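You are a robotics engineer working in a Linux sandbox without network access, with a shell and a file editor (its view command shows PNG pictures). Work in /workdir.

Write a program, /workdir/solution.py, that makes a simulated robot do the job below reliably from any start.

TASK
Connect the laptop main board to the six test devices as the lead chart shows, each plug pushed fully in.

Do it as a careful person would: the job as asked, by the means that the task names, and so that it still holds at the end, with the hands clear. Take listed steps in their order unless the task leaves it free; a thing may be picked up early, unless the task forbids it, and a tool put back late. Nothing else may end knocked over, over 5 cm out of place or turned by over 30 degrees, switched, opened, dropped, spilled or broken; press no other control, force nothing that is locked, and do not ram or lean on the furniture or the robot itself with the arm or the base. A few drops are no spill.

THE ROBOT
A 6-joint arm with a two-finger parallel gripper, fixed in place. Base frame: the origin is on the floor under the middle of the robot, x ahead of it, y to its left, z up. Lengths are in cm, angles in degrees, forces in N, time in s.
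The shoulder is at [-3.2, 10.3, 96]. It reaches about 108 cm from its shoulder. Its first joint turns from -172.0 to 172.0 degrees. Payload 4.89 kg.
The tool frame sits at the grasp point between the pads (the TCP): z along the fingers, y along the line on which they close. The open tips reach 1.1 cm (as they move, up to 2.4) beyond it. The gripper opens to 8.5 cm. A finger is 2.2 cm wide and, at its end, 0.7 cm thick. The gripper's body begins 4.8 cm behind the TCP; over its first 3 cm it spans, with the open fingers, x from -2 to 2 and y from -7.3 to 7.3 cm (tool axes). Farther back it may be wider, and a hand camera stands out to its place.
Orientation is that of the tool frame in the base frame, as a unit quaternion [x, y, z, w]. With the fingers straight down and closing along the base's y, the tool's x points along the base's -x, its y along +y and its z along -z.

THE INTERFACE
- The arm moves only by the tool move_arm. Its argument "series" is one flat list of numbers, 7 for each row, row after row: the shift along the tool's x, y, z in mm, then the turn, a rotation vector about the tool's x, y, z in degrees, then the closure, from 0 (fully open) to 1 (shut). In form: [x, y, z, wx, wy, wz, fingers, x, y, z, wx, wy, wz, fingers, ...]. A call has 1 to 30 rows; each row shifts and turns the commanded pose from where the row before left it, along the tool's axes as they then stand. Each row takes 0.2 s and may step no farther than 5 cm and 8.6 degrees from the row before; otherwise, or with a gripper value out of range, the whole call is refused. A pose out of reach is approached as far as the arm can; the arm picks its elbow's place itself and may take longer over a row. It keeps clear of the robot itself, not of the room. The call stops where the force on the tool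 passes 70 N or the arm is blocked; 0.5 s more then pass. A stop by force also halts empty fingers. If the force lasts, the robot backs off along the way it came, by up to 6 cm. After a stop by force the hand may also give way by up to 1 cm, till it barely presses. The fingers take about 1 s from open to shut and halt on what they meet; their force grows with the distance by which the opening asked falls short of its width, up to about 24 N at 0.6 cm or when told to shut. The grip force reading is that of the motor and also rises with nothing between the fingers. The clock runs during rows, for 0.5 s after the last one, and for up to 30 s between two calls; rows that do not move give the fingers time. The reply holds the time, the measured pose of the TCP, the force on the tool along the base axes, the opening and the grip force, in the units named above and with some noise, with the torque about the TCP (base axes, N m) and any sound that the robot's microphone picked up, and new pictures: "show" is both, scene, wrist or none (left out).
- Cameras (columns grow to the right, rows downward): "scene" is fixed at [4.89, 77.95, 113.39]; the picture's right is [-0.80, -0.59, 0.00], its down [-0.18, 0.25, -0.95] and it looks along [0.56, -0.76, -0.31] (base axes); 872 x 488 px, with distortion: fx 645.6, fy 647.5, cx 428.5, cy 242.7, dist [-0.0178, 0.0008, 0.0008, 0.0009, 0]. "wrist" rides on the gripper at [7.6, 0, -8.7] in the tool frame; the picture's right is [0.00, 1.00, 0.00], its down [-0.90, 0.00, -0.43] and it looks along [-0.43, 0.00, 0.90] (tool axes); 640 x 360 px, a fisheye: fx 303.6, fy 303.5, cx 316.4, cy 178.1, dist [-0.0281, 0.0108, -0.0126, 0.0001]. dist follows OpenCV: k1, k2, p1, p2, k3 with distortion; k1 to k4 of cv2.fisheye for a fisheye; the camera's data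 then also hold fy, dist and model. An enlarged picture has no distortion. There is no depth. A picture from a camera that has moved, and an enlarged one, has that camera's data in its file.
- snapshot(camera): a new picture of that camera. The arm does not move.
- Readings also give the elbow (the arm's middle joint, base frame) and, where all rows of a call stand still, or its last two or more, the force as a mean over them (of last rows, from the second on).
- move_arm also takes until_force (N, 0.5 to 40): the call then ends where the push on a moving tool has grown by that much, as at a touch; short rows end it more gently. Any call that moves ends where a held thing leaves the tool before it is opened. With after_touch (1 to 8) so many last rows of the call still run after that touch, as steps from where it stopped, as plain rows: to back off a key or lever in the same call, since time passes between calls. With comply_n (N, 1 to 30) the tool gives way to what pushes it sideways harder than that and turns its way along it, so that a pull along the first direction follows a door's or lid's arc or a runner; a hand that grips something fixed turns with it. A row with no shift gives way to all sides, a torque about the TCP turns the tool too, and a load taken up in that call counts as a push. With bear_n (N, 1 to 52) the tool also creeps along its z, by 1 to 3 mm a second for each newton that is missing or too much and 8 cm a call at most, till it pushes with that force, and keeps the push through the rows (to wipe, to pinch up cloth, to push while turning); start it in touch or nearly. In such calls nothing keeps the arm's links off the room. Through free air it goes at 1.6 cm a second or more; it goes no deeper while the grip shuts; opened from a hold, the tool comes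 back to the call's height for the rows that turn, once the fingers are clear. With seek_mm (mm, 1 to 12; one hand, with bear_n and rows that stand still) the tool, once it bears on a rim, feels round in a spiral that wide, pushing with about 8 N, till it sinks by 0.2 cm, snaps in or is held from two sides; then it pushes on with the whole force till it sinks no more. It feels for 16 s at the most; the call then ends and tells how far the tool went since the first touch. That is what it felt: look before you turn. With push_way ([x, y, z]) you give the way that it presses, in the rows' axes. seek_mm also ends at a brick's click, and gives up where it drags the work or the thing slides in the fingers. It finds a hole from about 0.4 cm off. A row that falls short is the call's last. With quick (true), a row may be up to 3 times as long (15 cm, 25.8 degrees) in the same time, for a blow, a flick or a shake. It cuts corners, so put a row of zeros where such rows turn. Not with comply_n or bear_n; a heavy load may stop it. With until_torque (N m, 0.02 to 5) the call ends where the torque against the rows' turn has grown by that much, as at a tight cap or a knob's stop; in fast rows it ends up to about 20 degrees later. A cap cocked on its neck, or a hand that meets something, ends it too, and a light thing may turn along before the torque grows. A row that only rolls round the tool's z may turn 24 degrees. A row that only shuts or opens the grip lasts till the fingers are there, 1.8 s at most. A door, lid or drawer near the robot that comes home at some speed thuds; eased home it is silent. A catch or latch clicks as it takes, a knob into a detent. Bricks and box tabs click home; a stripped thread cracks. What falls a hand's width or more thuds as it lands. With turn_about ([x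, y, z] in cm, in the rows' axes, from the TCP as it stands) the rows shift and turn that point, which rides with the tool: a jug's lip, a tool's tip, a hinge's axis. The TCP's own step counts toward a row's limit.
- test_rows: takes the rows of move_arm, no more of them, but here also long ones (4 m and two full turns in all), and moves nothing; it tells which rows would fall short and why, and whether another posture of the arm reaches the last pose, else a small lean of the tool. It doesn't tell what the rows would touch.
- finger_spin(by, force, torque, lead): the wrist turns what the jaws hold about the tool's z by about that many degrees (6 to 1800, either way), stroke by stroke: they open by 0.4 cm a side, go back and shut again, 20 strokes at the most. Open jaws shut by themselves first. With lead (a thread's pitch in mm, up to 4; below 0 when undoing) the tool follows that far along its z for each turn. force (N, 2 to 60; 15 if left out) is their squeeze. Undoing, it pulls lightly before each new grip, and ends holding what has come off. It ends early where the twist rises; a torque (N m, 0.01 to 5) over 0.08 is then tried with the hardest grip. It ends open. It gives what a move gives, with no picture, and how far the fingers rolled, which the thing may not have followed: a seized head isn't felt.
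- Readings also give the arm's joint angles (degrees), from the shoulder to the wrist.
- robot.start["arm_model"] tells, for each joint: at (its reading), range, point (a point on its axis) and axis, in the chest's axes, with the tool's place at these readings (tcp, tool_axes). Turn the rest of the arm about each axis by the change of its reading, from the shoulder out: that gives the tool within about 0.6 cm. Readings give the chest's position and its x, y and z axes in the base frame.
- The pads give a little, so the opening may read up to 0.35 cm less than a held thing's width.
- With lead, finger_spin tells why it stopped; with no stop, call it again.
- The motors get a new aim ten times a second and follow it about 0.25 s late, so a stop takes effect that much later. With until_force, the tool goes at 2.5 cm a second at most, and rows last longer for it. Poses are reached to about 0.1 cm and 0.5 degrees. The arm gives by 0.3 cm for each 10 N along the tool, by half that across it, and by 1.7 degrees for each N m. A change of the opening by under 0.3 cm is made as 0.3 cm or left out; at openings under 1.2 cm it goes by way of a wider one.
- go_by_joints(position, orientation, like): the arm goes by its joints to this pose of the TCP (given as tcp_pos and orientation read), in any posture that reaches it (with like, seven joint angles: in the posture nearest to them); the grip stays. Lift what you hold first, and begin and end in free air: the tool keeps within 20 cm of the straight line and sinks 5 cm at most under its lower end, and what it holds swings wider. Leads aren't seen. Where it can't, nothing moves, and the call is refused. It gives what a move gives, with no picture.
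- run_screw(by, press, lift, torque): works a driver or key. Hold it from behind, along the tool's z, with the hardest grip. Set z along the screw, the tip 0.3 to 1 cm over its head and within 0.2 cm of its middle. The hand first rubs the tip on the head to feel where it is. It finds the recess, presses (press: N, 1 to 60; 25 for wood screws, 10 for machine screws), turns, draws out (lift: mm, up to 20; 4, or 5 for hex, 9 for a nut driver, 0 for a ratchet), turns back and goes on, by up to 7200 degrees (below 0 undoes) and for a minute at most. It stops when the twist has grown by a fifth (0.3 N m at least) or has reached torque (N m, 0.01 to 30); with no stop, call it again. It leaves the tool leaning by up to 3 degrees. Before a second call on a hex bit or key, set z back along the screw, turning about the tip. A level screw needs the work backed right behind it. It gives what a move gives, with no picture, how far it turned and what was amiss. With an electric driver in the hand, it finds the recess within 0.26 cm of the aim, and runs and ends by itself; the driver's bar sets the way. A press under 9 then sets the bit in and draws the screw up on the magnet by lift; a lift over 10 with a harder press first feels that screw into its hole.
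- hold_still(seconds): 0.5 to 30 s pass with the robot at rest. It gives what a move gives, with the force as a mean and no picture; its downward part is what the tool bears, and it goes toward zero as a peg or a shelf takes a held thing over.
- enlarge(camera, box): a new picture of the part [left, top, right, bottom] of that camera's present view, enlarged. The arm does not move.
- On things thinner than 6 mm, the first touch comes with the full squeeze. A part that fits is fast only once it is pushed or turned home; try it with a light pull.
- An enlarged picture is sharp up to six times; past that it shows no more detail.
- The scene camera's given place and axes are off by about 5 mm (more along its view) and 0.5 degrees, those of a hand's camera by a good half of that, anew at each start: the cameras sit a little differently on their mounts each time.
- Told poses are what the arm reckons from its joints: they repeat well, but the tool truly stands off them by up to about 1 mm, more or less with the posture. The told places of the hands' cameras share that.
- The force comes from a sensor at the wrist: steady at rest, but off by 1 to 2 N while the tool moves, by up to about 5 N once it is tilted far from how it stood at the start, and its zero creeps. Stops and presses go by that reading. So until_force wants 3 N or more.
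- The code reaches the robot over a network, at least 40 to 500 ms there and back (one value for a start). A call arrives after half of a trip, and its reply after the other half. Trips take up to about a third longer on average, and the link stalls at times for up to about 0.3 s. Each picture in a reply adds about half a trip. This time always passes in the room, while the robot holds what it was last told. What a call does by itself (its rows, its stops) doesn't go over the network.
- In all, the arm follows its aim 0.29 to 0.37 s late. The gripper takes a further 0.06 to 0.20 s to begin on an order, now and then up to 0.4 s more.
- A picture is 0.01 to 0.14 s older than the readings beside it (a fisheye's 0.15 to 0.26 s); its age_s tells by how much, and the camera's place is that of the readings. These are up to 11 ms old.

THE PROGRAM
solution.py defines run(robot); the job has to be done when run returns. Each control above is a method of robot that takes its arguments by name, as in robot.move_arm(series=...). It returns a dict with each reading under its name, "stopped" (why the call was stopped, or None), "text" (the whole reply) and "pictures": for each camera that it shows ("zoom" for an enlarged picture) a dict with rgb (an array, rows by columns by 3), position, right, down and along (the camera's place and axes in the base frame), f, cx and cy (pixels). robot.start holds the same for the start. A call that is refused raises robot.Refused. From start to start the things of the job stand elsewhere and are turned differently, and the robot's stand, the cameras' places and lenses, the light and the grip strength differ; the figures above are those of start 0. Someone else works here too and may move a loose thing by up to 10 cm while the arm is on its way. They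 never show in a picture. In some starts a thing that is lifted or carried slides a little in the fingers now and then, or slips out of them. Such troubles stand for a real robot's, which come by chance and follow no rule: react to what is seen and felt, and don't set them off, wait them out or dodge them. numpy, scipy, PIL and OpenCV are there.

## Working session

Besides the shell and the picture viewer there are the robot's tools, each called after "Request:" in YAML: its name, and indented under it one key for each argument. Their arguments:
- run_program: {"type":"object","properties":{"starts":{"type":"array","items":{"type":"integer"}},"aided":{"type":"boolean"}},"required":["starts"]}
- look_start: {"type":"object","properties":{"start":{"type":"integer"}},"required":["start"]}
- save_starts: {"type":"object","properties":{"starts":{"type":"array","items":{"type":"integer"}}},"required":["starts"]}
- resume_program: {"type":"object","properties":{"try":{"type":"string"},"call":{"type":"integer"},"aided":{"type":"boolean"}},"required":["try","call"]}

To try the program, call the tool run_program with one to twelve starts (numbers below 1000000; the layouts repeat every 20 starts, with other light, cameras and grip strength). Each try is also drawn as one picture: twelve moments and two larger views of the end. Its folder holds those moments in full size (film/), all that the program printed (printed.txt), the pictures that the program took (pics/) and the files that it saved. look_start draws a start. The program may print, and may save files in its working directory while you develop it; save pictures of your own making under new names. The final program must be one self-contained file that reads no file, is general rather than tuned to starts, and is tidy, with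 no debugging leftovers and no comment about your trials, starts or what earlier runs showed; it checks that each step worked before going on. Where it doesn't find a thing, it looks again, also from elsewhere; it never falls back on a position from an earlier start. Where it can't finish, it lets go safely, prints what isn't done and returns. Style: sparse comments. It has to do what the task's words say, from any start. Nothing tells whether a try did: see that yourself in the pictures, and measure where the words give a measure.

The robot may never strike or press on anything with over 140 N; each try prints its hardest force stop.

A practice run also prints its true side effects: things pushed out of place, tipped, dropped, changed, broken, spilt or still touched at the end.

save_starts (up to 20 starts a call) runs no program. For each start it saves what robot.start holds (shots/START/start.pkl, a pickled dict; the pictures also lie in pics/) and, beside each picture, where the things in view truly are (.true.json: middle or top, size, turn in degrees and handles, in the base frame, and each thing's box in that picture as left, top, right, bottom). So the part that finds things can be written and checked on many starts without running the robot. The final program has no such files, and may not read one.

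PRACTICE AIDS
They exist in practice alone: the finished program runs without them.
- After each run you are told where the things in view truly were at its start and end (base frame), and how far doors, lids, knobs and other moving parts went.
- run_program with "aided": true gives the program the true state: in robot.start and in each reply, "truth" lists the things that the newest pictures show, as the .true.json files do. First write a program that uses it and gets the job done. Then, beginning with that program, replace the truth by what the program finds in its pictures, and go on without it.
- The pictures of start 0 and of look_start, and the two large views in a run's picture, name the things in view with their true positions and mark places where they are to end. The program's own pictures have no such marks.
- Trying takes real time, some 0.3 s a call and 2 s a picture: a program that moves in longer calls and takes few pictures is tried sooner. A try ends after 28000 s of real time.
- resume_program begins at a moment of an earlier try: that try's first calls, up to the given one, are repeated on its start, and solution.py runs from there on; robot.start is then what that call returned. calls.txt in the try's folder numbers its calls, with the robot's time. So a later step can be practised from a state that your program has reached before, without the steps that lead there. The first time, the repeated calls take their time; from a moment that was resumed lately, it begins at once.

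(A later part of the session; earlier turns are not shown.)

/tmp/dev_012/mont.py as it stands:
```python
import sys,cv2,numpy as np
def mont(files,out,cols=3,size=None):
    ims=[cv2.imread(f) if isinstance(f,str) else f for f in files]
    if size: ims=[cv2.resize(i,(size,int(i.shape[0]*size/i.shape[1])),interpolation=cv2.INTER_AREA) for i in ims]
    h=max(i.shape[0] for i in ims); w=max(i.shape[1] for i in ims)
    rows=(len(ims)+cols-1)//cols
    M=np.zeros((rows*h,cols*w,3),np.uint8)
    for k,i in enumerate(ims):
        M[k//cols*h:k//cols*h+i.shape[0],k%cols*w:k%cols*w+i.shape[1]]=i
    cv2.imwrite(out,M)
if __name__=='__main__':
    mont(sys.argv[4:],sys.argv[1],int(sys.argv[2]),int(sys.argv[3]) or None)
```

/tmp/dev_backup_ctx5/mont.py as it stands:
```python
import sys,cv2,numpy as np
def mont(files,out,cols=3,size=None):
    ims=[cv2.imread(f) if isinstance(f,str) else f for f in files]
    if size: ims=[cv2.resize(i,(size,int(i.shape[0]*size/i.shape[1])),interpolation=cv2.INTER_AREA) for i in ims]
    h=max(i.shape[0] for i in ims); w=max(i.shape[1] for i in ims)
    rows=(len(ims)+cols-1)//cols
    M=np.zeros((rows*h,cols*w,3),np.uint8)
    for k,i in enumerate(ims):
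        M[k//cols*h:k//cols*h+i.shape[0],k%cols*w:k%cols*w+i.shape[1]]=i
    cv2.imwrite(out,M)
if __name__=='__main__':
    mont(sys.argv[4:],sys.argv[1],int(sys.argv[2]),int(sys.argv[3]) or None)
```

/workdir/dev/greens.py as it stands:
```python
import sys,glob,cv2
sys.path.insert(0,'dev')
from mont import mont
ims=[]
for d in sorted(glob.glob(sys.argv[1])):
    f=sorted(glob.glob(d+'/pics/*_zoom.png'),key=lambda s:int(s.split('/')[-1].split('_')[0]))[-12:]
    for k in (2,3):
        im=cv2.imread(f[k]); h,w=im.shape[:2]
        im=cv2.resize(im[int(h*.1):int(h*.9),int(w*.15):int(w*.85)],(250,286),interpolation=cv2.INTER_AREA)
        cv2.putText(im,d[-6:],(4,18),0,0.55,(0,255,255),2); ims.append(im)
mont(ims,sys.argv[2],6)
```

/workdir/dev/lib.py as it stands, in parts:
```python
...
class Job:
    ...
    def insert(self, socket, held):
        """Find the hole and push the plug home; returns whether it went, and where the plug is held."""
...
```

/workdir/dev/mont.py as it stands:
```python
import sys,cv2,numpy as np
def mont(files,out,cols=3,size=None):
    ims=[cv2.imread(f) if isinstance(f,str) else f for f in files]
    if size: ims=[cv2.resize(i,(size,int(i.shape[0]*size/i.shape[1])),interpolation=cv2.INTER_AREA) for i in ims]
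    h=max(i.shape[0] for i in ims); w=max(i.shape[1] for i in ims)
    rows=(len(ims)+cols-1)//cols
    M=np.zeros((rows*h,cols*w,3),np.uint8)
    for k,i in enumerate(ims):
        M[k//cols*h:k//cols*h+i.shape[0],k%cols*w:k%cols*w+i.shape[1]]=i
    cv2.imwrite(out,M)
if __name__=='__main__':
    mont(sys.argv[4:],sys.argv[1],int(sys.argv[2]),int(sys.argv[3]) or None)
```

View /workdir/v/greens032.png

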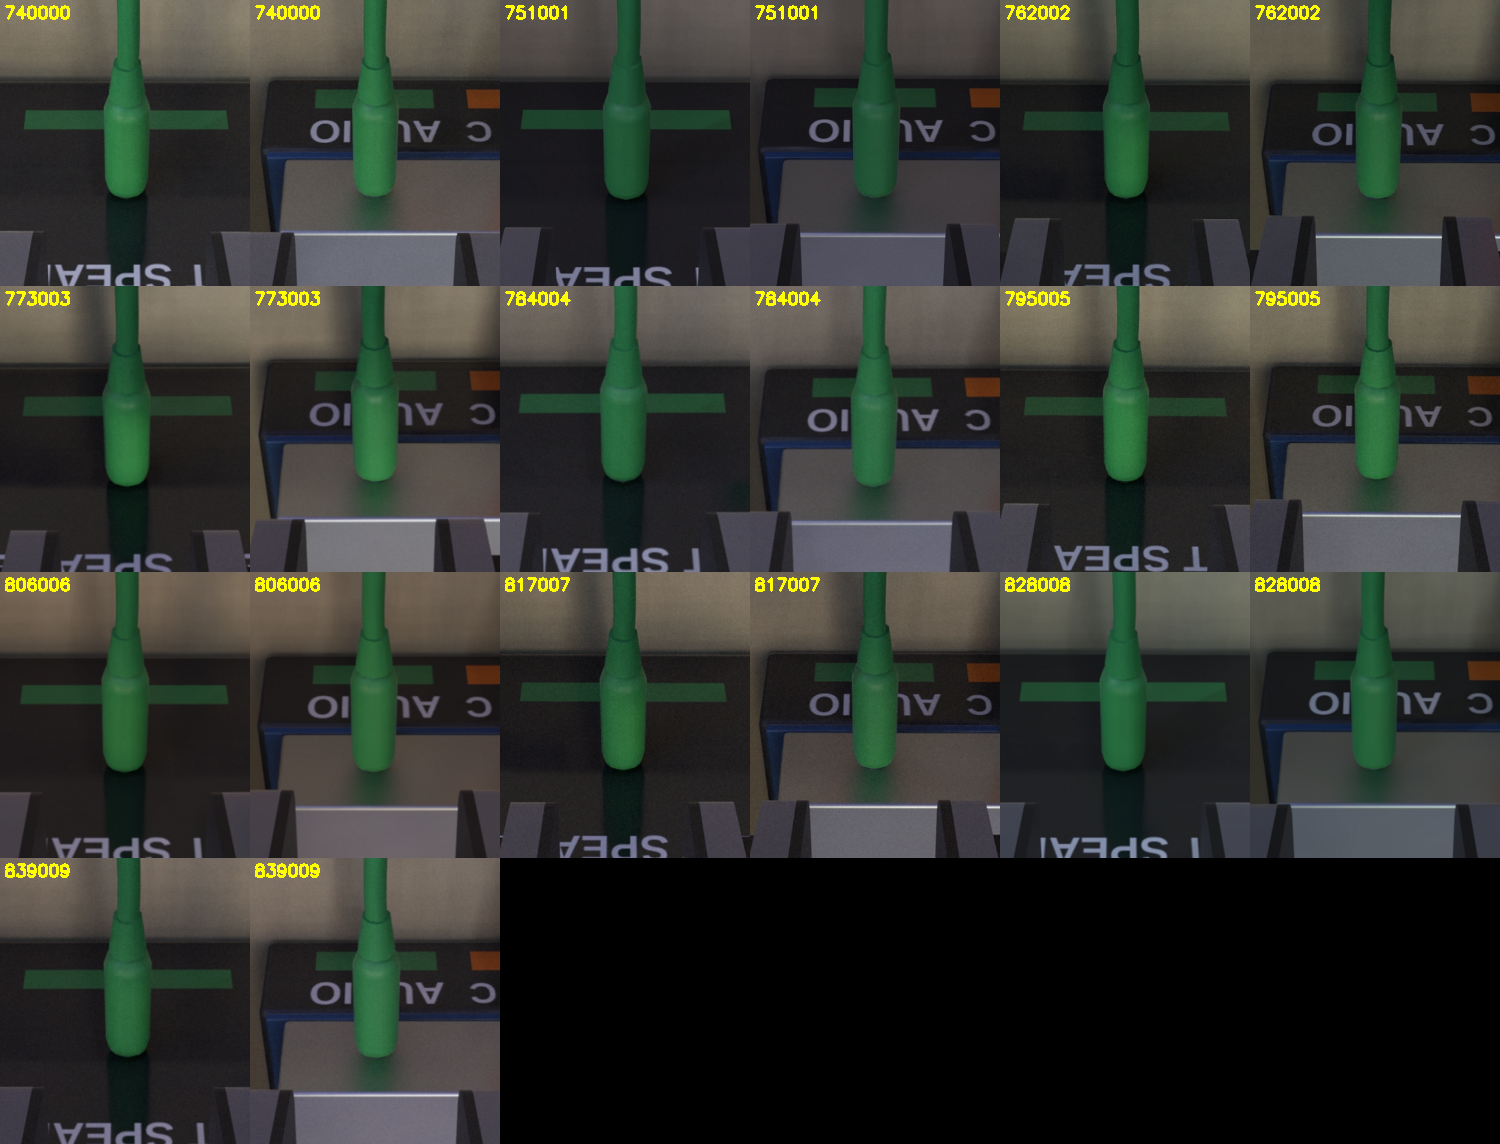

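Request:
run_program:
  starts: [840010,851011,862012,873013,884014,895015,906016,917017,928018,939019]

```text
start 840010: the program ran to its end; ended at 690 s after 506 calls; force stops 0; side effects: none; picture: runs/033_start840010/film.png
truly, at the start (base frame, cm): red test lead middle [65.0, 27.6, 74.6]; red plug middle [69.2, 21.5, 74.6], turned -112.0 degrees; red plug middle [72.5, 28.8, 74.5], turned -112.0 degrees; blue test lead middle [67.8, 26.7, 74.2]; blue plug middle [79.3, 17.8, 74.5], turned -84.0 degrees; blue plug middle [76.8, 37.9, 74.5], turned -81.0 degrees; yellow test lead middle [62.1, 30.7, 74.2]; yellow plug middle [75.9, 14.0, 74.6], turned -91.0 degrees; yellow plug middle [76.6, 46.6, 74.6], turned -91.0 degrees; white test lead middle [58.5, -3.3, 74.0]; white plug middle [75.0, 10.4, 74.4], turned -100.0 degrees; white plug middle [69.5, -21.7, 74.4], turned -100.0 degrees; orange test lead middle [67.4, 1.5, 74.2]; orange plug middle [81.2, 7.3, 74.4], turned -114.0 degrees; orange plug middle [72.9, -11.3, 74.4], turned -115.0 degrees; green test lead middle [73.3, -6.8, 74.3]
truly, at the end (base frame, cm): red test lead middle [76.4, 25.2, 77.1]; red plug middle [82.7, 21.2, 77.6], turned -90.0 degrees; red plug middle [82.7, 29.2, 77.6], turned -90.0 degrees; blue test lead middle [72.6, 27.7, 75.6]; blue plug middle [82.7, 17.6, 77.6], turned -90.0 degrees; blue plug middle [82.7, 37.9, 77.6], turned -90.0 degrees; yellow test lead middle [68.6, 30.2, 75.2]; yellow plug middle [82.9, 14.0, 77.6], turned -90.0 degrees; yellow plug middle [82.9, 46.6, 77.6], turned -90.0 degrees; white test lead middle [68.7, -5.2, 75.3]; white plug middle [82.7, 10.4, 77.6], turned -90.0 degrees; white plug middle [82.6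, -22.3, 77.6], turned -90.0 degrees; orange test lead middle [72.5, -4.1, 75.6]; orange plug middle [82.5, 6.8, 77.6], turned -90.0 degrees; orange plug middle [82.5, -13.5, 77.6], turned -90.0 degrees; green test lead middle [76.4, -0.8, 77.3]
All twelve plugs are in.

start 851011: the program ran to its end; ended at 718 s after 494 calls; force stops 0; side effects: none; picture: runs/033_start851011/film.png
truly, at the start (base frame, cm): red test lead middle [62.7, 24.7, 74.3]; red plug middle [68.2, 19.6, 74.5], turned -100.0 degrees; red plug middle [69.6, 27.5, 74.5], turned -100.0 degrees; blue test lead middle [59.1, 23.3, 74.2]; blue plug middle [68.5, 12.4, 74.5], turned -94.0 degrees; blue plug middle [70.1, 32.6, 74.5], turned -94.0 degrees; yellow test lead middle [57.0, 23.4, 74.2]; yellow plug middle [72.5, 8.4, 74.6], turned -85.0 degrees; yellow plug middle [69.7, 40.9, 74.6], turned -85.0 degrees; white test lead middle [52.3, -10.7, 73.1]; white plug middle [66.1, 5.5, 74.4], turned -90.0 degrees; white plug middle [65.9, -27.1, 74.4], turned -90.0 degrees; orange test lead middle [58.1, -8.5, 74.2]; orange plug middle [67.6, 2.4, 74.4], turned -86.0 degrees; orange plug middle [69.0, -17.9, 74.4], turned -86.0 degrees; green test lead middle [62.0, -3.4, 74.3]
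truly, at the end (base frame, cm): red test lead middle [71.4, 20.2, 77.2]; red plug middle [77.7, 16.2, 77.6], turned -90.0 degrees; red plug middle [77.7, 24.2, 77.6], turned -90.0 degrees; blue test lead middle [67.6, 22.7, 75.6]; blue plug middle [77.7, 12.6, 77.6], turned -90.0 degrees; blue plug middle [77.7, 32.9, 77.6], turned -90.0 degrees; yellow test lead middle [63.7, 24.6, 75.2]; yellow plug middle [77.9, 9.0, 77.6], turned -90.0 degrees; yellow plug middle [77.9, 41.6, 77.6], turned -90.0 degrees; white test lead middle [63.6, -10.3, 75.3]; white plug middle [77.7, 5.4, 77.6], turned -90.0 degrees; white plug middle [77.6, -27.3, 77.6], turned -90.0 degrees; orange test lead middle [67.6, -8.3, 75.6]; orange plug middle [77.5, 1.8, 77.6], turned -90.0 degrees; orange plug middle [77.5, -18.5, 77.6], turned -90.0 degrees; green test lead middle [71.4, -5.8, 77.3]
All twelve plugs are in.

start 862012: the program ran to its end; ended at 743 s after 481 calls; force stops 0; side effects: none; picture: runs/033_start862012/film.png
truly, at the start (base frame, cm): red test lead middle [70.1, 21.7, 74.3]; red plug middle [77.6, 21.4, 74.5], turned -60.0 degrees; red plug middle [73.6, 28.3, 74.5], turned -60.0 degrees; blue test lead middle [65.3, 23.2, 74.2]; blue plug middle [75.3, 12.7, 74.5], turned -92.0 degrees; blue plug middle [75.9, 33.0, 74.5], turned -92.0 degrees; yellow test lead middle [64.6, 24.6, 74.2]; yellow plug middle [79.7, 7.3, 74.6], turned -87.0 degrees; yellow plug middle [78.1, 39.8, 74.6], turned -87.0 degrees; white test lead middle [59.0, -11.7, 74.1]; white plug middle [70.9, 6.2, 74.4], turned -83.0 degrees; white plug middle [74.8, -26.2, 74.4], turned -83.0 degrees; orange test lead middle [66.9, -6.6, 74.2]; orange plug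 middle [79.7, 0.1, 74.4], turned -107.0 degrees; orange plug middle [73.7, -19.3, 74.4], turned -107.0 degrees; green test lead middle [70.3, -7.1, 74.3]
truly, at the end (base frame, cm): red test lead middle [76.4, 20.2, 77.2]; red plug middle [82.7, 16.2, 77.6], turned -90.0 degrees; red plug middle [82.7, 24.2, 77.6], turned -90.0 degrees; blue test lead middle [72.6, 22.7, 75.6]; blue plug middle [82.6, 12.6, 77.6], turned -90.0 degrees; blue plug middle [82.6, 32.9, 77.6], turned -90.0 degrees; yellow test lead middle [68.5, 26.0, 75.1]; yellow plug middle [82.8, 9.0, 77.6], turned -90.0 degrees; yellow plug middle [82.9, 41.6, 77.6], turned -90.0 degrees; white test lead middle [68.6, -10.7, 75.2]; white plug middle [82.7, 5.4, 77.6], turned -90.0 degrees; white plug middle [82.7, -27.2, 77.6], turned -90.0 degrees; orange test lead middle [72.6, -8.3, 75.6]; orange plug middle [82.5, 1.8, 77.6], turned -90.0 degrees; orange plug middle [82.5, -18.5, 77.6], turned -90.0 degrees; green test lead middle [76.4, -5.8, 77.4]
All twelve plugs are in.

start 873013: the program ran to its end; ended at 791 s after 509 calls; force stops 0; side effects: none; picture: runs/033_start873013/film.png
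truly, at the start (base frame, cm): red test lead middle [65.9, 36.9, 74.3]; red plug middle [70.3, 30.9, 74.5], turned -111.0 degrees; red plug middle [73.2, 38.3, 74.5], turned -111.0 degrees; blue test lead middle [61.9, 32.7, 74.2]; blue plug middle [72.2, 22.6, 74.5], turned -90.0 degrees; blue plug middle [72.2, 42.9, 74.5], turned -90.0 degrees; yellow test lead middle [59.7, 32.5, 74.2]; yellow plug middle [74.3, 16.6, 74.6], turned -87.0 degrees; yellow plug middle [73.3, 49.2, 74.6], turned -88.0 degrees; white test lead middle [52.5, 0.0, 73.1]; white plug middle [64.7, 18.9, 74.5], turned -78.0 degrees; white plug middle [67.4, -15.2, 74.4], turned -86.0 degrees; orange test lead middle [58.6, 5.9, 74.2]; orange plug middle [72.0, 11.1, 74.4], turned -114.0 degrees; orange plug middle [63.9, -7.5, 74.4], turned -113.0 degrees; green test lead middle [58.3, 5.4, 74.3]
truly, at the end (base frame, cm): red test lead middle [71.4, 30.2, 77.1]; red plug middle [77.7, 26.2, 77.6], turned -90.0 degrees; red plug middle [77.7, 34.2, 77.6], turned -90.0 degrees; blue test lead middle [67.6, 32.7, 75.6]; blue plug middle [77.7, 22.6, 77.6], turned -90.0 degrees; blue plug middle [77.7, 42.9, 77.6], turned -90.0 degrees; yellow test lead middle [63.7, 34.5, 75.2]; yellow plug middle [77.9, 19.0, 77.6], turned -90.0 degrees; yellow plug middle [77.9, 51.6, 77.6], turned -90.0 degrees; white test lead middle [63.6, -0.6, 75.3]; white plug middle [77.7, 15.4, 77.6], turned -90.0 degrees; white plug middle [77.6, -17.2, 77.6], turned -90.0 degrees; orange test lead middle [67.6, 1.7, 75.6]; orange plug middle [77.5, 11.8, 77.6], turned -90.0 degrees; orange plug middle [77.5, -8.5, 77.6], turned -90.0 degrees; green test lead middle [71.4, 4.2, 77.3]
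All twelve plugs are in.

start 884014: the program ran to its end; ended at 805 s after 479 calls; force stops 0; side effects: none; picture: runs/033_start884014/film.png
truly, at the start (base frame, cm): red test lead middle [57.3, 26.5, 74.3]; red plug middle [64.6, 24.6, 74.5], turned -72.0 degrees; red plug middle [62.2, 32.2, 74.5], turned -72.0 degrees; blue test lead middle [46.2, 32.5, 74.2]; blue plug middle [56.4, 21.8, 74.5], turned -96.0 degrees; blue plug middle [56.7, 42.0, 74.5], turned -94.0 degrees; yellow test lead middle [46.7, 27.2, 74.3]; yellow plug middle [65.1, 15.9, 74.6], turned -72.0 degrees; yellow plug middle [55.6, 47.1, 74.6], turned -70.0 degrees; white test lead middle [45.8, -1.5, 74.3]; white plug middle [58.7, 15.5, 74.4], turned -91.0 degrees; white plug middle [60.3, -17.4, 74.4], turned -87.0 degrees; orange test lead middle [47.6, 1.6, 74.2]; orange plug middle [58.5, 11.1, 74.4], turned -94.0 degrees; orange plug middle [57.1, -9.2, 74.4], turned -94.0 degrees; green test lead middle [56.7, 8.0, 74.3]
truly, at the end (base frame, cm): red test lead middle [61.4, 30.2, 77.2]; red plug middle [67.7, 26.2, 77.6], turned -90.0 degrees; red plug middle [67.7, 34.2, 77.6], turned -90.0 degrees; blue test lead middle [57.6, 32.7, 75.6]; blue plug middle [67.6, 22.6, 77.6], turned -90.0 degrees; blue plug middle [67.6, 42.9, 77.6], turned -90.0 degrees; yellow test lead middle [54.7, 31.9, 75.2]; yellow plug middle [67.8, 19.0, 77.6], turned -90.0 degrees; yellow plug middle [67.9, 51.6, 77.6], turned -90.0 degrees; white test lead middle [53.8, -0.1, 75.2]; white plug middle [67.7, 15.4, 77.6], turned -90.0 degrees; white plug middle [67.7, -17.2, 77.6], turned -90.0 degrees; orange test lead middle [57.6, 1.7, 75.6]; orange plug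 middle [67.5, 11.8, 77.6], turned -90.0 degrees; orange plug middle [67.5, -8.5, 77.6], turned -90.0 degrees; green test lead middle [61.5, 3.3, 77.3]
All twelve plugs are in.

start 895015: the program ran to its end; ended at 663 s after 485 calls; force stops 0; side effects: none; picture: runs/033_start895015/film.png
truly, at the start (base frame, cm): red test lead middle [72.5, 30.0, 74.3]; red plug middle [79.9, 28.4, 74.5], turned -69.0 degrees; red plug middle [77.1, 35.9, 74.5], turned -69.0 degrees; blue test lead middle [65.0, 33.0, 74.2]; blue plug middle [74.2, 21.9, 74.6], turned -96.0 degrees; blue plug middle [76.2, 42.1, 74.5], turned -96.0 degrees; yellow test lead middle [68.8, 41.1, 74.4]; yellow plug middle [81.3, 21.1, 74.6], turned -87.0 degrees; yellow plug middle [79.6, 53.7, 74.6], turned -87.0 degrees; white test lead middle [68.2, -0.9, 74.2]; white plug middle [82.1, 15.4, 74.4], turned -90.0 degrees; white plug middle [82.1, -17.2, 74.4], turned -90.0 degrees; orange test lead middle [73.4, 1.8, 74.2]; orange plug middle [86.2, 8.3, 74.4], turned -108.0 degrees; orange plug middle [80.0, -11.0, 74.4], turned -108.0 degrees; green test lead middle [73.9, 0.8, 74.3]
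truly, at the end (base frame, cm): red test lead middle [81.4, 30.2, 77.2]; red plug middle [87.7, 26.2, 77.6], turned -90.0 degrees; red plug middle [87.7, 34.2, 77.6], turned -90.0 degrees; blue test lead middle [77.5, 32.8, 75.6]; blue plug middle [87.6, 22.6, 77.6], turned -90.0 degrees; blue plug middle [87.6, 42.9, 77.6], turned -90.0 degrees; yellow test lead middle [75.8, 39.2, 75.5]; yellow plug middle [87.9, 19.0, 77.6], turned -90.0 degrees; yellow plug middle [87.9, 51.6, 77.6], turned -90.0 degrees; white test lead middle [73.6, -0.8, 75.3]; white plug middle [87.7, 15.4, 77.6], turned -90.0 degrees; white plug middle [87.7, -17.2, 77.6], turned -90.0 degrees; orange test lead middle [77.6, 1.7, 75.6]; orange plug middle [87.5, 11.8, 77.6], turned -90.0 degrees; orange plug middle [87.5, -8.5, 77.6], turned -90.0 degrees; green test lead middle [81.4, 4.2, 77.4]
All twelve plugs are in.

start 906016: the program ran to its end; ended at 794 s after 483 calls; force stops 0; side effects: none; picture: runs/033_start906016/film.png
truly, at the start (base frame, cm): red test lead middle [59.1, 34.9, 74.3]; red plug middle [65.2, 30.5, 74.5], turned -93.0 degrees; red plug middle [65.7, 38.5, 74.5], turned -93.0 degrees; blue test lead middle [52.2, 43.4, 74.3]; blue plug middle [55.8, 29.1, 74.6], turned -125.0 degrees; blue plug middle [66.0, 46.6, 74.5], turned -122.0 degrees; yellow test lead middle [54.2, 41.4, 74.3]; yellow plug middle [70.4, 27.0, 74.6], turned -82.0 degrees; yellow plug middle [65.8, 59.2, 74.6], turned -80.0 degrees; white test lead middle [48.3, 3.2, 73.6]; white plug middle [61.8, 19.9, 74.4], turned -88.0 degrees; white plug middle [62.8, -12.6, 74.4], turned -88.0 degrees; orange test lead middle [57.7, 9.5, 74.2]; orange plug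 middle [70.0, 18.1, 74.4], turned -102.0 degrees; orange plug middle [65.7, -1.8, 74.4], turned -102.0 degrees; green test lead middle [57.4, 10.4, 74.3]
truly, at the end (base frame, cm): red test lead middle [66.4, 35.2, 77.0]; red plug middle [72.7, 31.2, 77.5], turned -90.0 degrees; red plug middle [72.7, 39.2, 77.6], turned -90.0 degrees; blue test lead middle [62.4, 37.9, 75.7]; blue plug middle [72.6, 27.6, 77.6], turned -90.0 degrees; blue plug middle [72.6, 47.9, 77.6], turned -90.0 degrees; yellow test lead middle [60.2, 38.6, 75.2]; yellow plug middle [72.9, 24.0, 77.6], turned -90.0 degrees; yellow plug middle [72.9, 56.6, 77.6], turned -90.0 degrees; white test lead middle [58.6, 4.4, 75.3]; white plug middle [72.7, 20.4, 77.6], turned -90.0 degrees; white plug middle [72.7, -12.2, 77.6], turned -90.0 degrees; orange test lead middle [62.5, 6.0, 75.6]; orange plug middle [72.5, 16.8, 77.6], turned -90.0 degrees; orange plug middle [72.5, -3.5, 77.6], turned -90.0 degrees; green test lead middle [66.4, 9.2, 77.3]
All twelve plugs are in.

start 917017: the program ran to its end; ended at 662 s after 479 calls; force stops 0; side effects: none; picture: runs/033_start917017/film.png
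truly, at the start (base frame, cm): red test lead middle [74.0, 18.2, 74.3]; red plug middle [81.4, 16.9, 74.5], turned -68.0 degrees; red plug middle [78.4, 24.3, 74.5], turned -68.0 degrees; blue test lead middle [69.5, 22.3, 74.2]; blue plug middle [80.2, 12.5, 74.5], turned -88.0 degrees; blue plug middle [79.5, 32.8, 74.5], turned -88.0 degrees; yellow test lead middle [53.5, 18.8, 71.6]; yellow plug middle [67.6, 4.0, 74.8], turned -82.0 degrees; yellow plug middle [65.5, 36.5, 74.7], turned -86.0 degrees; white test lead middle [53.3, -5.0, 71.7]; white plug middle [67.5, 10.9, 74.5], turned -89.0 degrees; white plug middle [65.7, -21.7, 74.5], turned -92.0 degrees; orange test lead middle [65.1, -4.1, 74.2]; orange plug middle [80.1, 0.4, 74.4], turned -124.0 degrees; orange plug middle [68.8, -16.4, 74.4], turned -124.0 degrees; green test lead middle [73.0, -7.7, 74.3]
truly, at the end (base frame, cm): red test lead middle [76.4, 20.2, 77.0]; red plug middle [82.7, 16.2, 77.6], turned -90.0 degrees; red plug middle [82.7, 24.2, 77.5], turned -90.0 degrees; blue test lead middle [72.6, 22.7, 75.6]; blue plug middle [82.7, 12.6, 77.6], turned -90.0 degrees; blue plug middle [82.7, 32.9, 77.6], turned -90.0 degrees; yellow test lead middle [68.7, 24.5, 75.2]; yellow plug middle [82.9, 9.0, 77.6], turned -90.0 degrees; yellow plug middle [82.9, 41.6, 77.6], turned -90.0 degrees; white test lead middle [68.8, -11.5, 75.3]; white plug middle [82.7, 5.4, 77.6], turned -90.0 degrees; white plug middle [82.6, -27.3, 77.6], turned -90.0 degrees; orange test lead middle [72.8, -10.2, 75.7]; orange plug middle [82.5, 1.8, 77.6], turned -90.0 degrees; orange plug middle [82.5, -18.5, 77.6], turned -90.0 degrees; green test lead middle [76.4, -5.8, 77.3]
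All twelve plugs are in.

start 928018: the program ran to its end; ended at 676 s after 476 calls; force stops 0; side effects: none; picture: runs/033_start928018/film.png
truly, at the start (base frame, cm): red test lead middle [73.5, 24.7, 74.3]; red plug middle [77.9, 18.7, 74.5], turned -112.0 degrees; red plug middle [80.8, 26.1, 74.5], turned -112.0 degrees; blue test lead middle [68.9, 20.8, 74.2]; blue plug middle [80.9, 12.6, 74.5], turned -80.0 degrees; blue plug middle [77.2, 32.6, 74.5], turned -80.0 degrees; yellow test lead middle [69.2, 22.6, 74.2]; yellow plug middle [85.1, 4.9, 74.6], turned -84.0 degrees; yellow plug middle [81.7, 37.3, 74.6], turned -84.0 degrees; white test lead middle [65.7, -14.5, 74.2]; white plug middle [75.5, 4.5, 74.4], turned -77.0 degrees; white plug middle [83.1, -27.2, 74.4], turned -77.0 degrees; orange test lead middle [69.5, -8.9, 74.2]; orange plug middle [80.3, 0.7, 74.4], turned -93.0 degrees; orange plug middle [79.1, -19.6, 74.4], turned -93.0 degrees; green test lead middle [71.2, -6.3, 74.3]
truly, at the end (base frame, cm): red test lead middle [81.4, 20.2, 77.2]; red plug middle [87.7, 16.2, 77.6], turned -90.0 degrees; red plug middle [87.7, 24.2, 77.6], turned -90.0 degrees; blue test lead middle [77.6, 22.7, 75.6]; blue plug middle [87.6, 12.6, 77.6], turned -90.0 degrees; blue plug middle [87.6, 32.9, 77.6], turned -90.0 degrees; yellow test lead middle [73.5, 26.9, 75.2]; yellow plug middle [87.8, 9.0, 77.6], turned -90.0 degrees; yellow plug middle [87.9, 41.6, 77.6], turned -90.0 degrees; white test lead middle [73.6, -10.9, 75.2]; white plug middle [87.7, 5.4, 77.6], turned -90.0 degrees; white plug middle [87.7, -27.2, 77.6], turned -90.0 degrees; orange test lead middle [77.6, -8.3, 75.6]; orange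 plug middle [87.5, 1.8, 77.6], turned -90.0 degrees; orange plug middle [87.5, -18.5, 77.6], turned -90.0 degrees; green test lead middle [81.4, -5.8, 77.1]
All twelve plugs are in.

start 939019: the program ran to its end; ended at 653 s after 482 calls; force stops 0; side effects: none; picture: runs/033_start939019/film.png
truly, at the start (base frame, cm): red test lead middle [78.1, 25.5, 74.3]; red plug middle [85.4, 23.8, 74.5], turned -71.0 degrees; red plug middle [82.8, 31.3, 74.5], turned -71.0 degrees; blue test lead middle [69.2, 26.9, 74.2]; blue plug middle [80.4, 17.8, 74.5], turned -85.0 degrees; blue plug middle [78.5, 38.0, 74.5], turned -85.0 degrees; yellow test lead middle [61.9, 29.5, 73.0]; yellow plug middle [75.1, 12.6, 74.6], turned -92.0 degrees; yellow plug middle [76.5, 45.2, 74.6], turned -92.0 degrees; white test lead middle [70.8, -4.8, 74.2]; white plug middle [86.3, 10.1, 74.4], turned -95.0 degrees; white plug middle [83.2, -22.4, 74.4], turned -95.0 degrees; orange test lead middle [73.8, -5.9, 74.2]; orange plug middle [84.5, 3.7, 74.4], turned -93.0 degrees; orange plug middle [83.5, -16.5, 74.4], turned -93.0 degrees; green test lead middle [70.2, 0.7, 74.6]
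truly, at the end (base frame, cm): red test lead middle [81.4, 25.2, 77.2]; red plug middle [87.7, 21.2, 77.6], turned -90.0 degrees; red plug middle [87.7, 29.2, 77.6], turned -90.0 degrees; blue test lead middle [77.6, 27.7, 75.5]; blue plug middle [87.7, 17.6, 77.6], turned -90.0 degrees; blue plug middle [87.7, 37.9, 77.6], turned -90.0 degrees; yellow test lead middle [73.6, 29.7, 75.1]; yellow plug middle [87.8, 14.0, 77.6], turned -90.0 degrees; yellow plug middle [87.9, 46.6, 77.6], turned -90.0 degrees; white test lead middle [73.7, -5.3, 75.3]; white plug middle [87.7, 10.3, 77.6], turned -90.0 degrees; white plug middle [87.6, -22.3, 77.6], turned -90.0 degrees; orange test lead middle [77.6, -3.3, 75.6]; orange plug middle [87.5, 6.8, 77.6], turned -90.0 degrees; orange plug middle [87.5, -13.5, 77.6], turned -90.0 degrees; green test lead middle [81.4, -0.8, 77.3]
All twelve plugs are in.
```

```bash
cd /workdir && python3 dev/greens.py 'runs/033_*' v/greens033.png
for d in runs/032_* runs/033_*; do echo $d looks $(grep -c enlarge $d/calls.txt) reach $(grep -c test_rows $d/calls.txt) calls $(wc -l < $d/calls.txt) $(cmp $d/solution.py solution.py && echo same); done; md5sum solution.py
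```

```text
runs/032_start740000 looks 124 reach 24 calls 474 same
runs/032_start751001 looks 124 reach 24 calls 486 same
runs/032_start762002 looks 130 reach 26 calls 533 same
runs/032_start773003 looks 130 reach 26 calls 507 same
runs/032_start784004 looks 124 reach 24 calls 476 same
runs/032_start795005 looks 124 reach 24 calls 496 same
runs/032_start806006 looks 124 reach 24 calls 483 same
runs/032_start817007 looks 130 reach 26 calls 495 same
runs/032_start828008 looks 125 reach 24 calls 499 same
runs/032_start839009 looks 127 reach 24 calls 535 same
runs/033_start840010 looks 130 reach 26 calls 506 same
runs/033_start851011 looks 124 reach 24 calls 494 same
runs/033_start862012 looks 124 reach 24 calls 481 same
runs/033_start873013 looks 130 reach 26 calls 509 same
runs/033_start884014 looks 124 reach 24 calls 479 same
runs/033_start895015 looks 125 reach 26 calls 485 same
runs/033_start906016 looks 124 reach 24 calls 483 same
runs/033_start917017 looks 124 reach 24 calls 479 same
runs/033_start928018 looks 124 reach 24 calls 476 same
runs/033_start939019 looks 124 reach 24 calls 482 same
958efeed99c7edc2b62727afcf080903  solution.py
```

View /workdir/v/greens033.png

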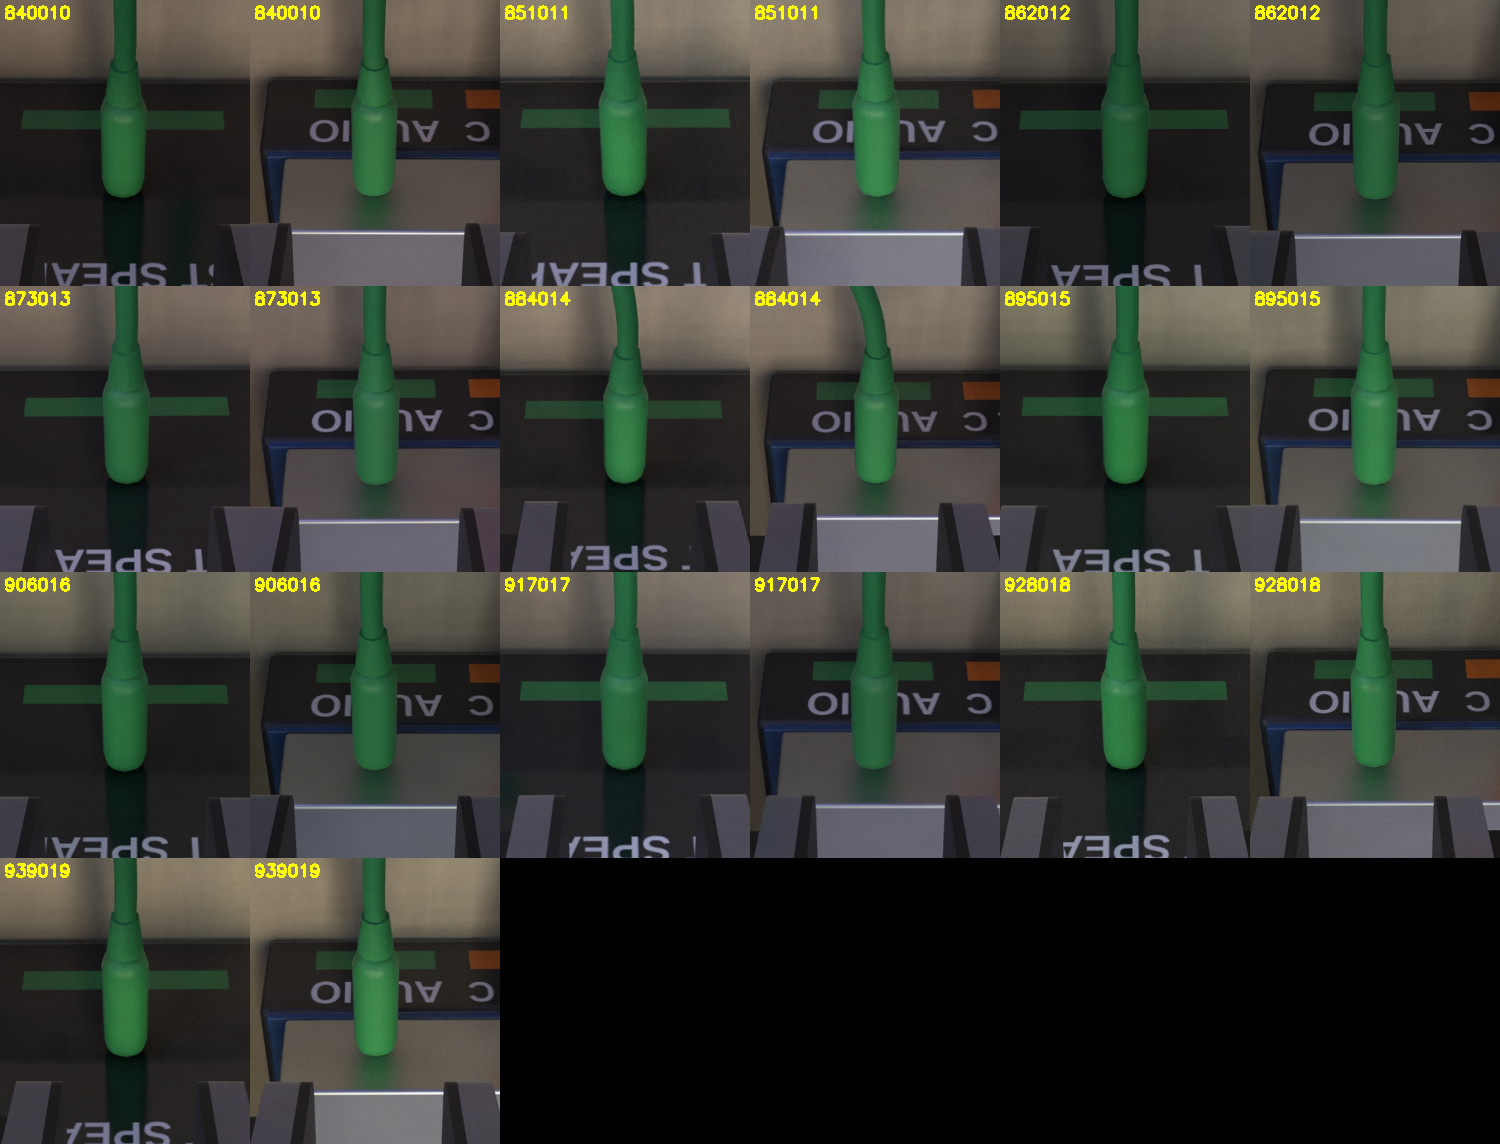

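View /workdir/runs/033_start873013/film.png

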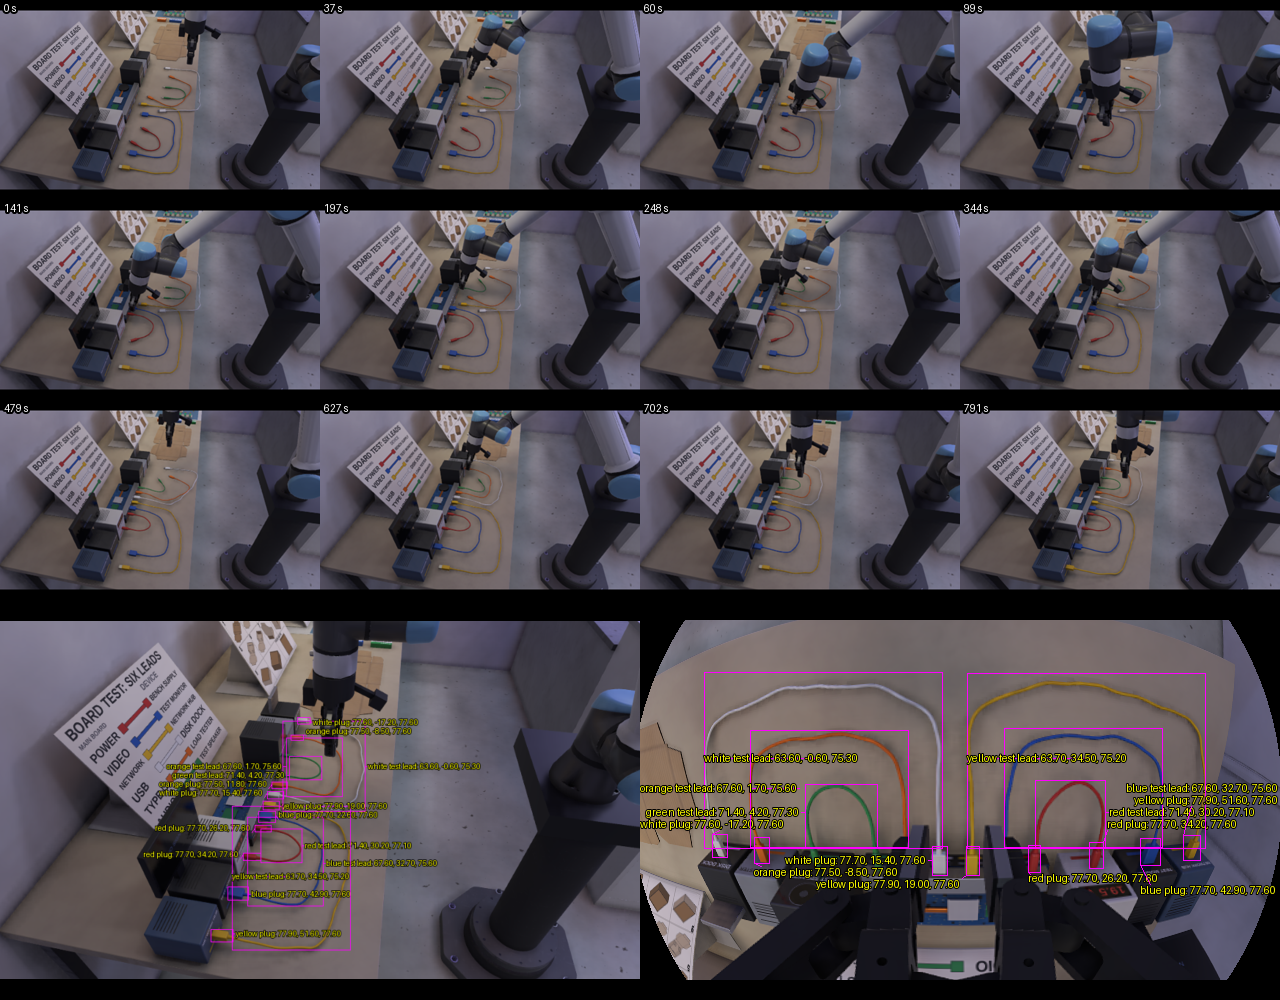

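```bash
cd /workdir && python3 - <<'E'
import glob,json,re
for d in sorted(glob.glob('runs/03[23]_*')):
    L=[l.split() for l in open(d+'/calls.txt')]
    s=''.join({'move_arm':'m','enlarge':'E','test_rows':'T'}[l[3]] for l in L)
    parts=re.split(r'(?=T+mEmET)',s)
    out=[]
    # group per pick-up
    segs=re.findall(r'T+mEmET+[^T]*|T+mEmE[^T]*',s)
    print(d[-6:],[(g.count('E'),g.count('m')) for g in segs])
E
```

```text
740000 [(8, 30), (8, 22), (8, 25), (8, 26), (8, 23), (8, 24), (8, 23), (8, 27), (8, 24), (8, 23), (8, 24), (17, 36)]
751001 [(8, 23), (8, 25), (8, 23), (8, 24), (8, 29), (8, 26), (8, 26), (8, 26), (8, 27), (8, 22), (8, 27), (17, 41)]
762002 [(8, 28), (8, 22), (8, 27), (8, 27), (8, 28), (8, 28), (8, 24), (8, 24), (8, 24), (8, 29), (8, 26), (5, 13), (18, 58)]
773003 [(8, 23), (8, 23), (8, 29), (8, 26), (6, 12), (8, 29), (8, 27), (8, 24), (8, 28), (8, 23), (8, 25), (8, 24), (17, 39)]
784004 [(8, 24), (8, 24), (8, 24), (8, 22), (8, 23), (8, 30), (8, 25), (8, 23), (8, 25), (8, 25), (8, 27), (17, 37)]
795005 [(8, 23), (8, 28), (8, 24), (8, 25), (8, 24), (8, 32), (8, 29), (8, 28), (8, 25), (8, 28), (8, 27), (17, 36)]
806006 [(8, 24), (8, 24), (8, 24), (8, 25), (8, 28), (8, 26), (8, 24), (8, 24), (8, 23), (8, 25), (8, 29), (17, 40)]
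817007 [(8, 24), (8, 24), (8, 28), (8, 23), (6, 12), (8, 23), (8, 25), (8, 23), (8, 22), (8, 25), (8, 24), (8, 24), (17, 43)]
828008 [(8, 23), (8, 28), (8, 24), (8, 29), (8, 26), (8, 22), (8, 23), (8, 28), (8, 25), (8, 22), (9, 40), (17, 41)]
839009 [(8, 24), (8, 25), (8, 23), (8, 31), (11, 69), (8, 24), (8, 29), (8, 27), (8, 26), (8, 22), (8, 30), (17, 35)]
840010 [(8, 22), (8, 29), (8, 26), (8, 25), (8, 23), (8, 30), (8, 25), (8, 23), (6, 11), (8, 25), (8, 29), (8, 25), (17, 38)]
851011 [(8, 28), (8, 27), (8, 27), (8, 28), (8, 28), (8, 29), (8, 24), (8, 29), (8, 21), (8, 26), (8, 25), (17, 35)]
862012 [(8, 25), (8, 31), (8, 26), (8, 28), (8, 26), (8, 23), (8, 25), (8, 24), (8, 23), (8, 23), (8, 25), (17, 35)]
873013 [(8, 22), (8, 27), (8, 32), (8, 23), (6, 12), (8, 25), (8, 26), (8, 24), (8, 23), (8, 27), (8, 24), (8, 28), (17, 41)]
884014 [(8, 25), (8, 27), (8, 25), (8, 23), (8, 22), (8, 23), (8, 29), (8, 26), (8, 29), (8, 24), (8, 24), (17, 35)]
895015 [(8, 25), (8, 25), (8, 23), (8, 25), (8, 24), (8, 24), (8, 27), (8, 24), (8, 26), (8, 24), (8, 28), (17, 39)]
906016 [(8, 25), (8, 23), (8, 25), (8, 27), (8, 28), (8, 22), (8, 25), (8, 24), (8, 23), (8, 27), (8, 28), (17, 39)]
917017 [(8, 22), (8, 21), (8, 27), (8, 27), (8, 25), (8, 24), (8, 25), (8, 23), (8, 28), (8, 23), (8, 29), (17, 38)]
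928018 [(8, 25), (8, 25), (8, 23), (8, 23), (8, 26), (8, 22), (8, 24), (8, 28), (8, 29), (8, 23), (8, 21), (17, 40)]
939019 [(8, 26), (8, 29), (8, 24), (8, 25), (8, 24), (8, 30), (8, 23), (8, 23), (8, 26), (8, 25), (8, 23), (17, 37)]
```

```bash
cd /workdir && python3 - <<'E'
import glob,re,sys,cv2
sys.path.insert(0,'dev')
from mont import mont
ims=[]
for d in sorted(glob.glob('runs/03[23]_*')):
    L=[l.split() for l in open(d+'/calls.txt')]
    s=''.join({'move_arm':'m','enlarge':'E','test_rows':'T'}[l[3]] for l in L)
    f=sorted(glob.glob(d+'/pics/*_zoom.png'),key=lambda s:int(s.split('/')[-1].split('_')[0]))
    ms=list(re.finditer(r'T+mEmET+[^T]*|T+mEmE[^T]*',s))
    for i,m in enumerate(ms):
        g=m.group(); n=g.count('E')
        if n not in (8,17):
            k0=s[:m.start()].count('E')
            print(d[-6:],i,n,g,len(f),s.count('E'))
            idx={6:[1,2,'n1'],5:[1,2,3],9:[2,3,4],11:[2,3,4,5,6,7],18:[1,2,3,4,5,6]}[n]
            for j in idx:
                k=k0+(n+1 if j=='n1' else j)
                im=cv2.resize(cv2.imread(f[k]),(240,240),interpolation=cv2.INTER_AREA)
                cv2.putText(im,f'{d[-6:]} p{i} {j}',(4,18),0,0.55,(0,255,255),2); ims.append(im)
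mont(ims,'v/extra.png',6)
E
grep -c . runs/033_start895015/calls.txt
```

```text
762002 11 5 TmEmETmmmmmmmmmEmEmE 130 130
762002 12 18 TmEmETmmmEmEmmmmmmmmmmmmmmmmmmEmmmmmmmmmmmmmmmmmmmmEmEmEmEmEmEmEmEmEmEmEmEmEmm 130 130
773003 4 6 TmEmETmmmEmmmmmEmEmE 130 130
817007 4 6 TmEmETmmmEmmmmmEmEmE 130 130
828008 10 9 TmEmETmmmEmEmmmmmmmmmmmmmmmEmmmmmmmmmmmmmmmmEmEmEmE 125 125
839009 4 11 TmEmETmmmEmEmmmmmmmmmmmmmmmEmmmmmmmmmmmmmEmmmmmmmmmmmmEmmmmmmmmmmmmmmmmmmmmEmEmEmE 127 127
840010 8 6 TmEmETmmmEmmmmEmEmE 130 130
873013 4 6 TmEmETmmmEmmmmmEmEmE 130 130
485
```

View /workdir/v/extra.png

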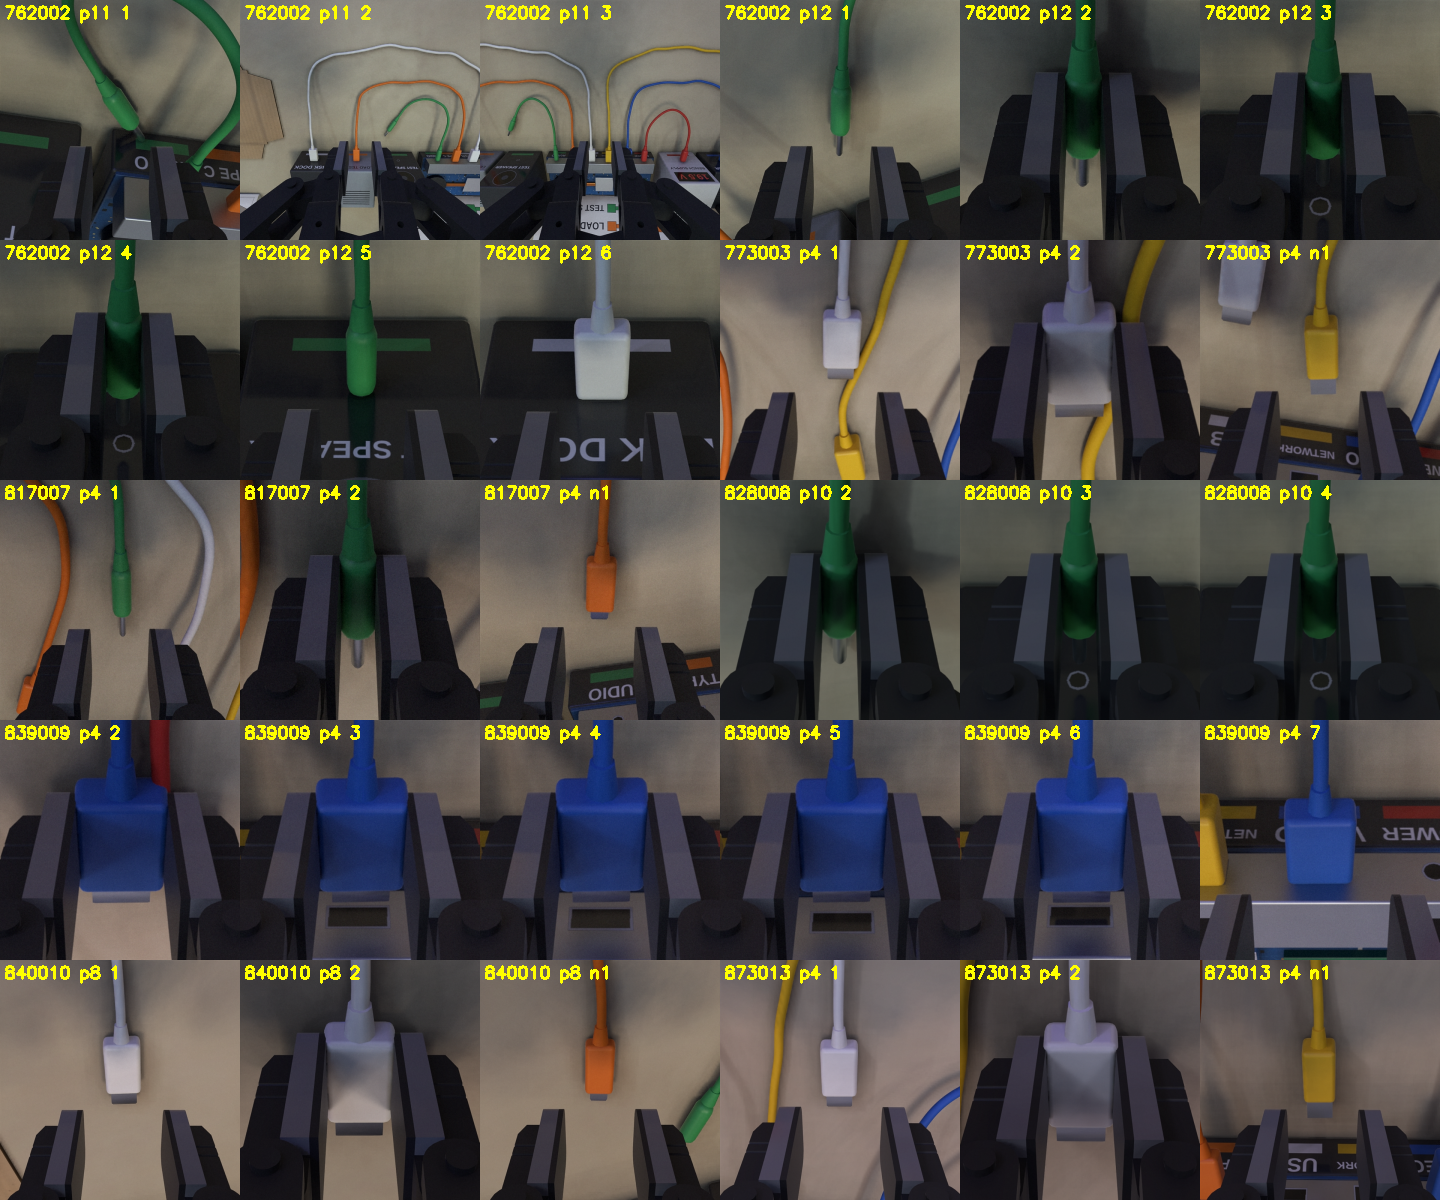

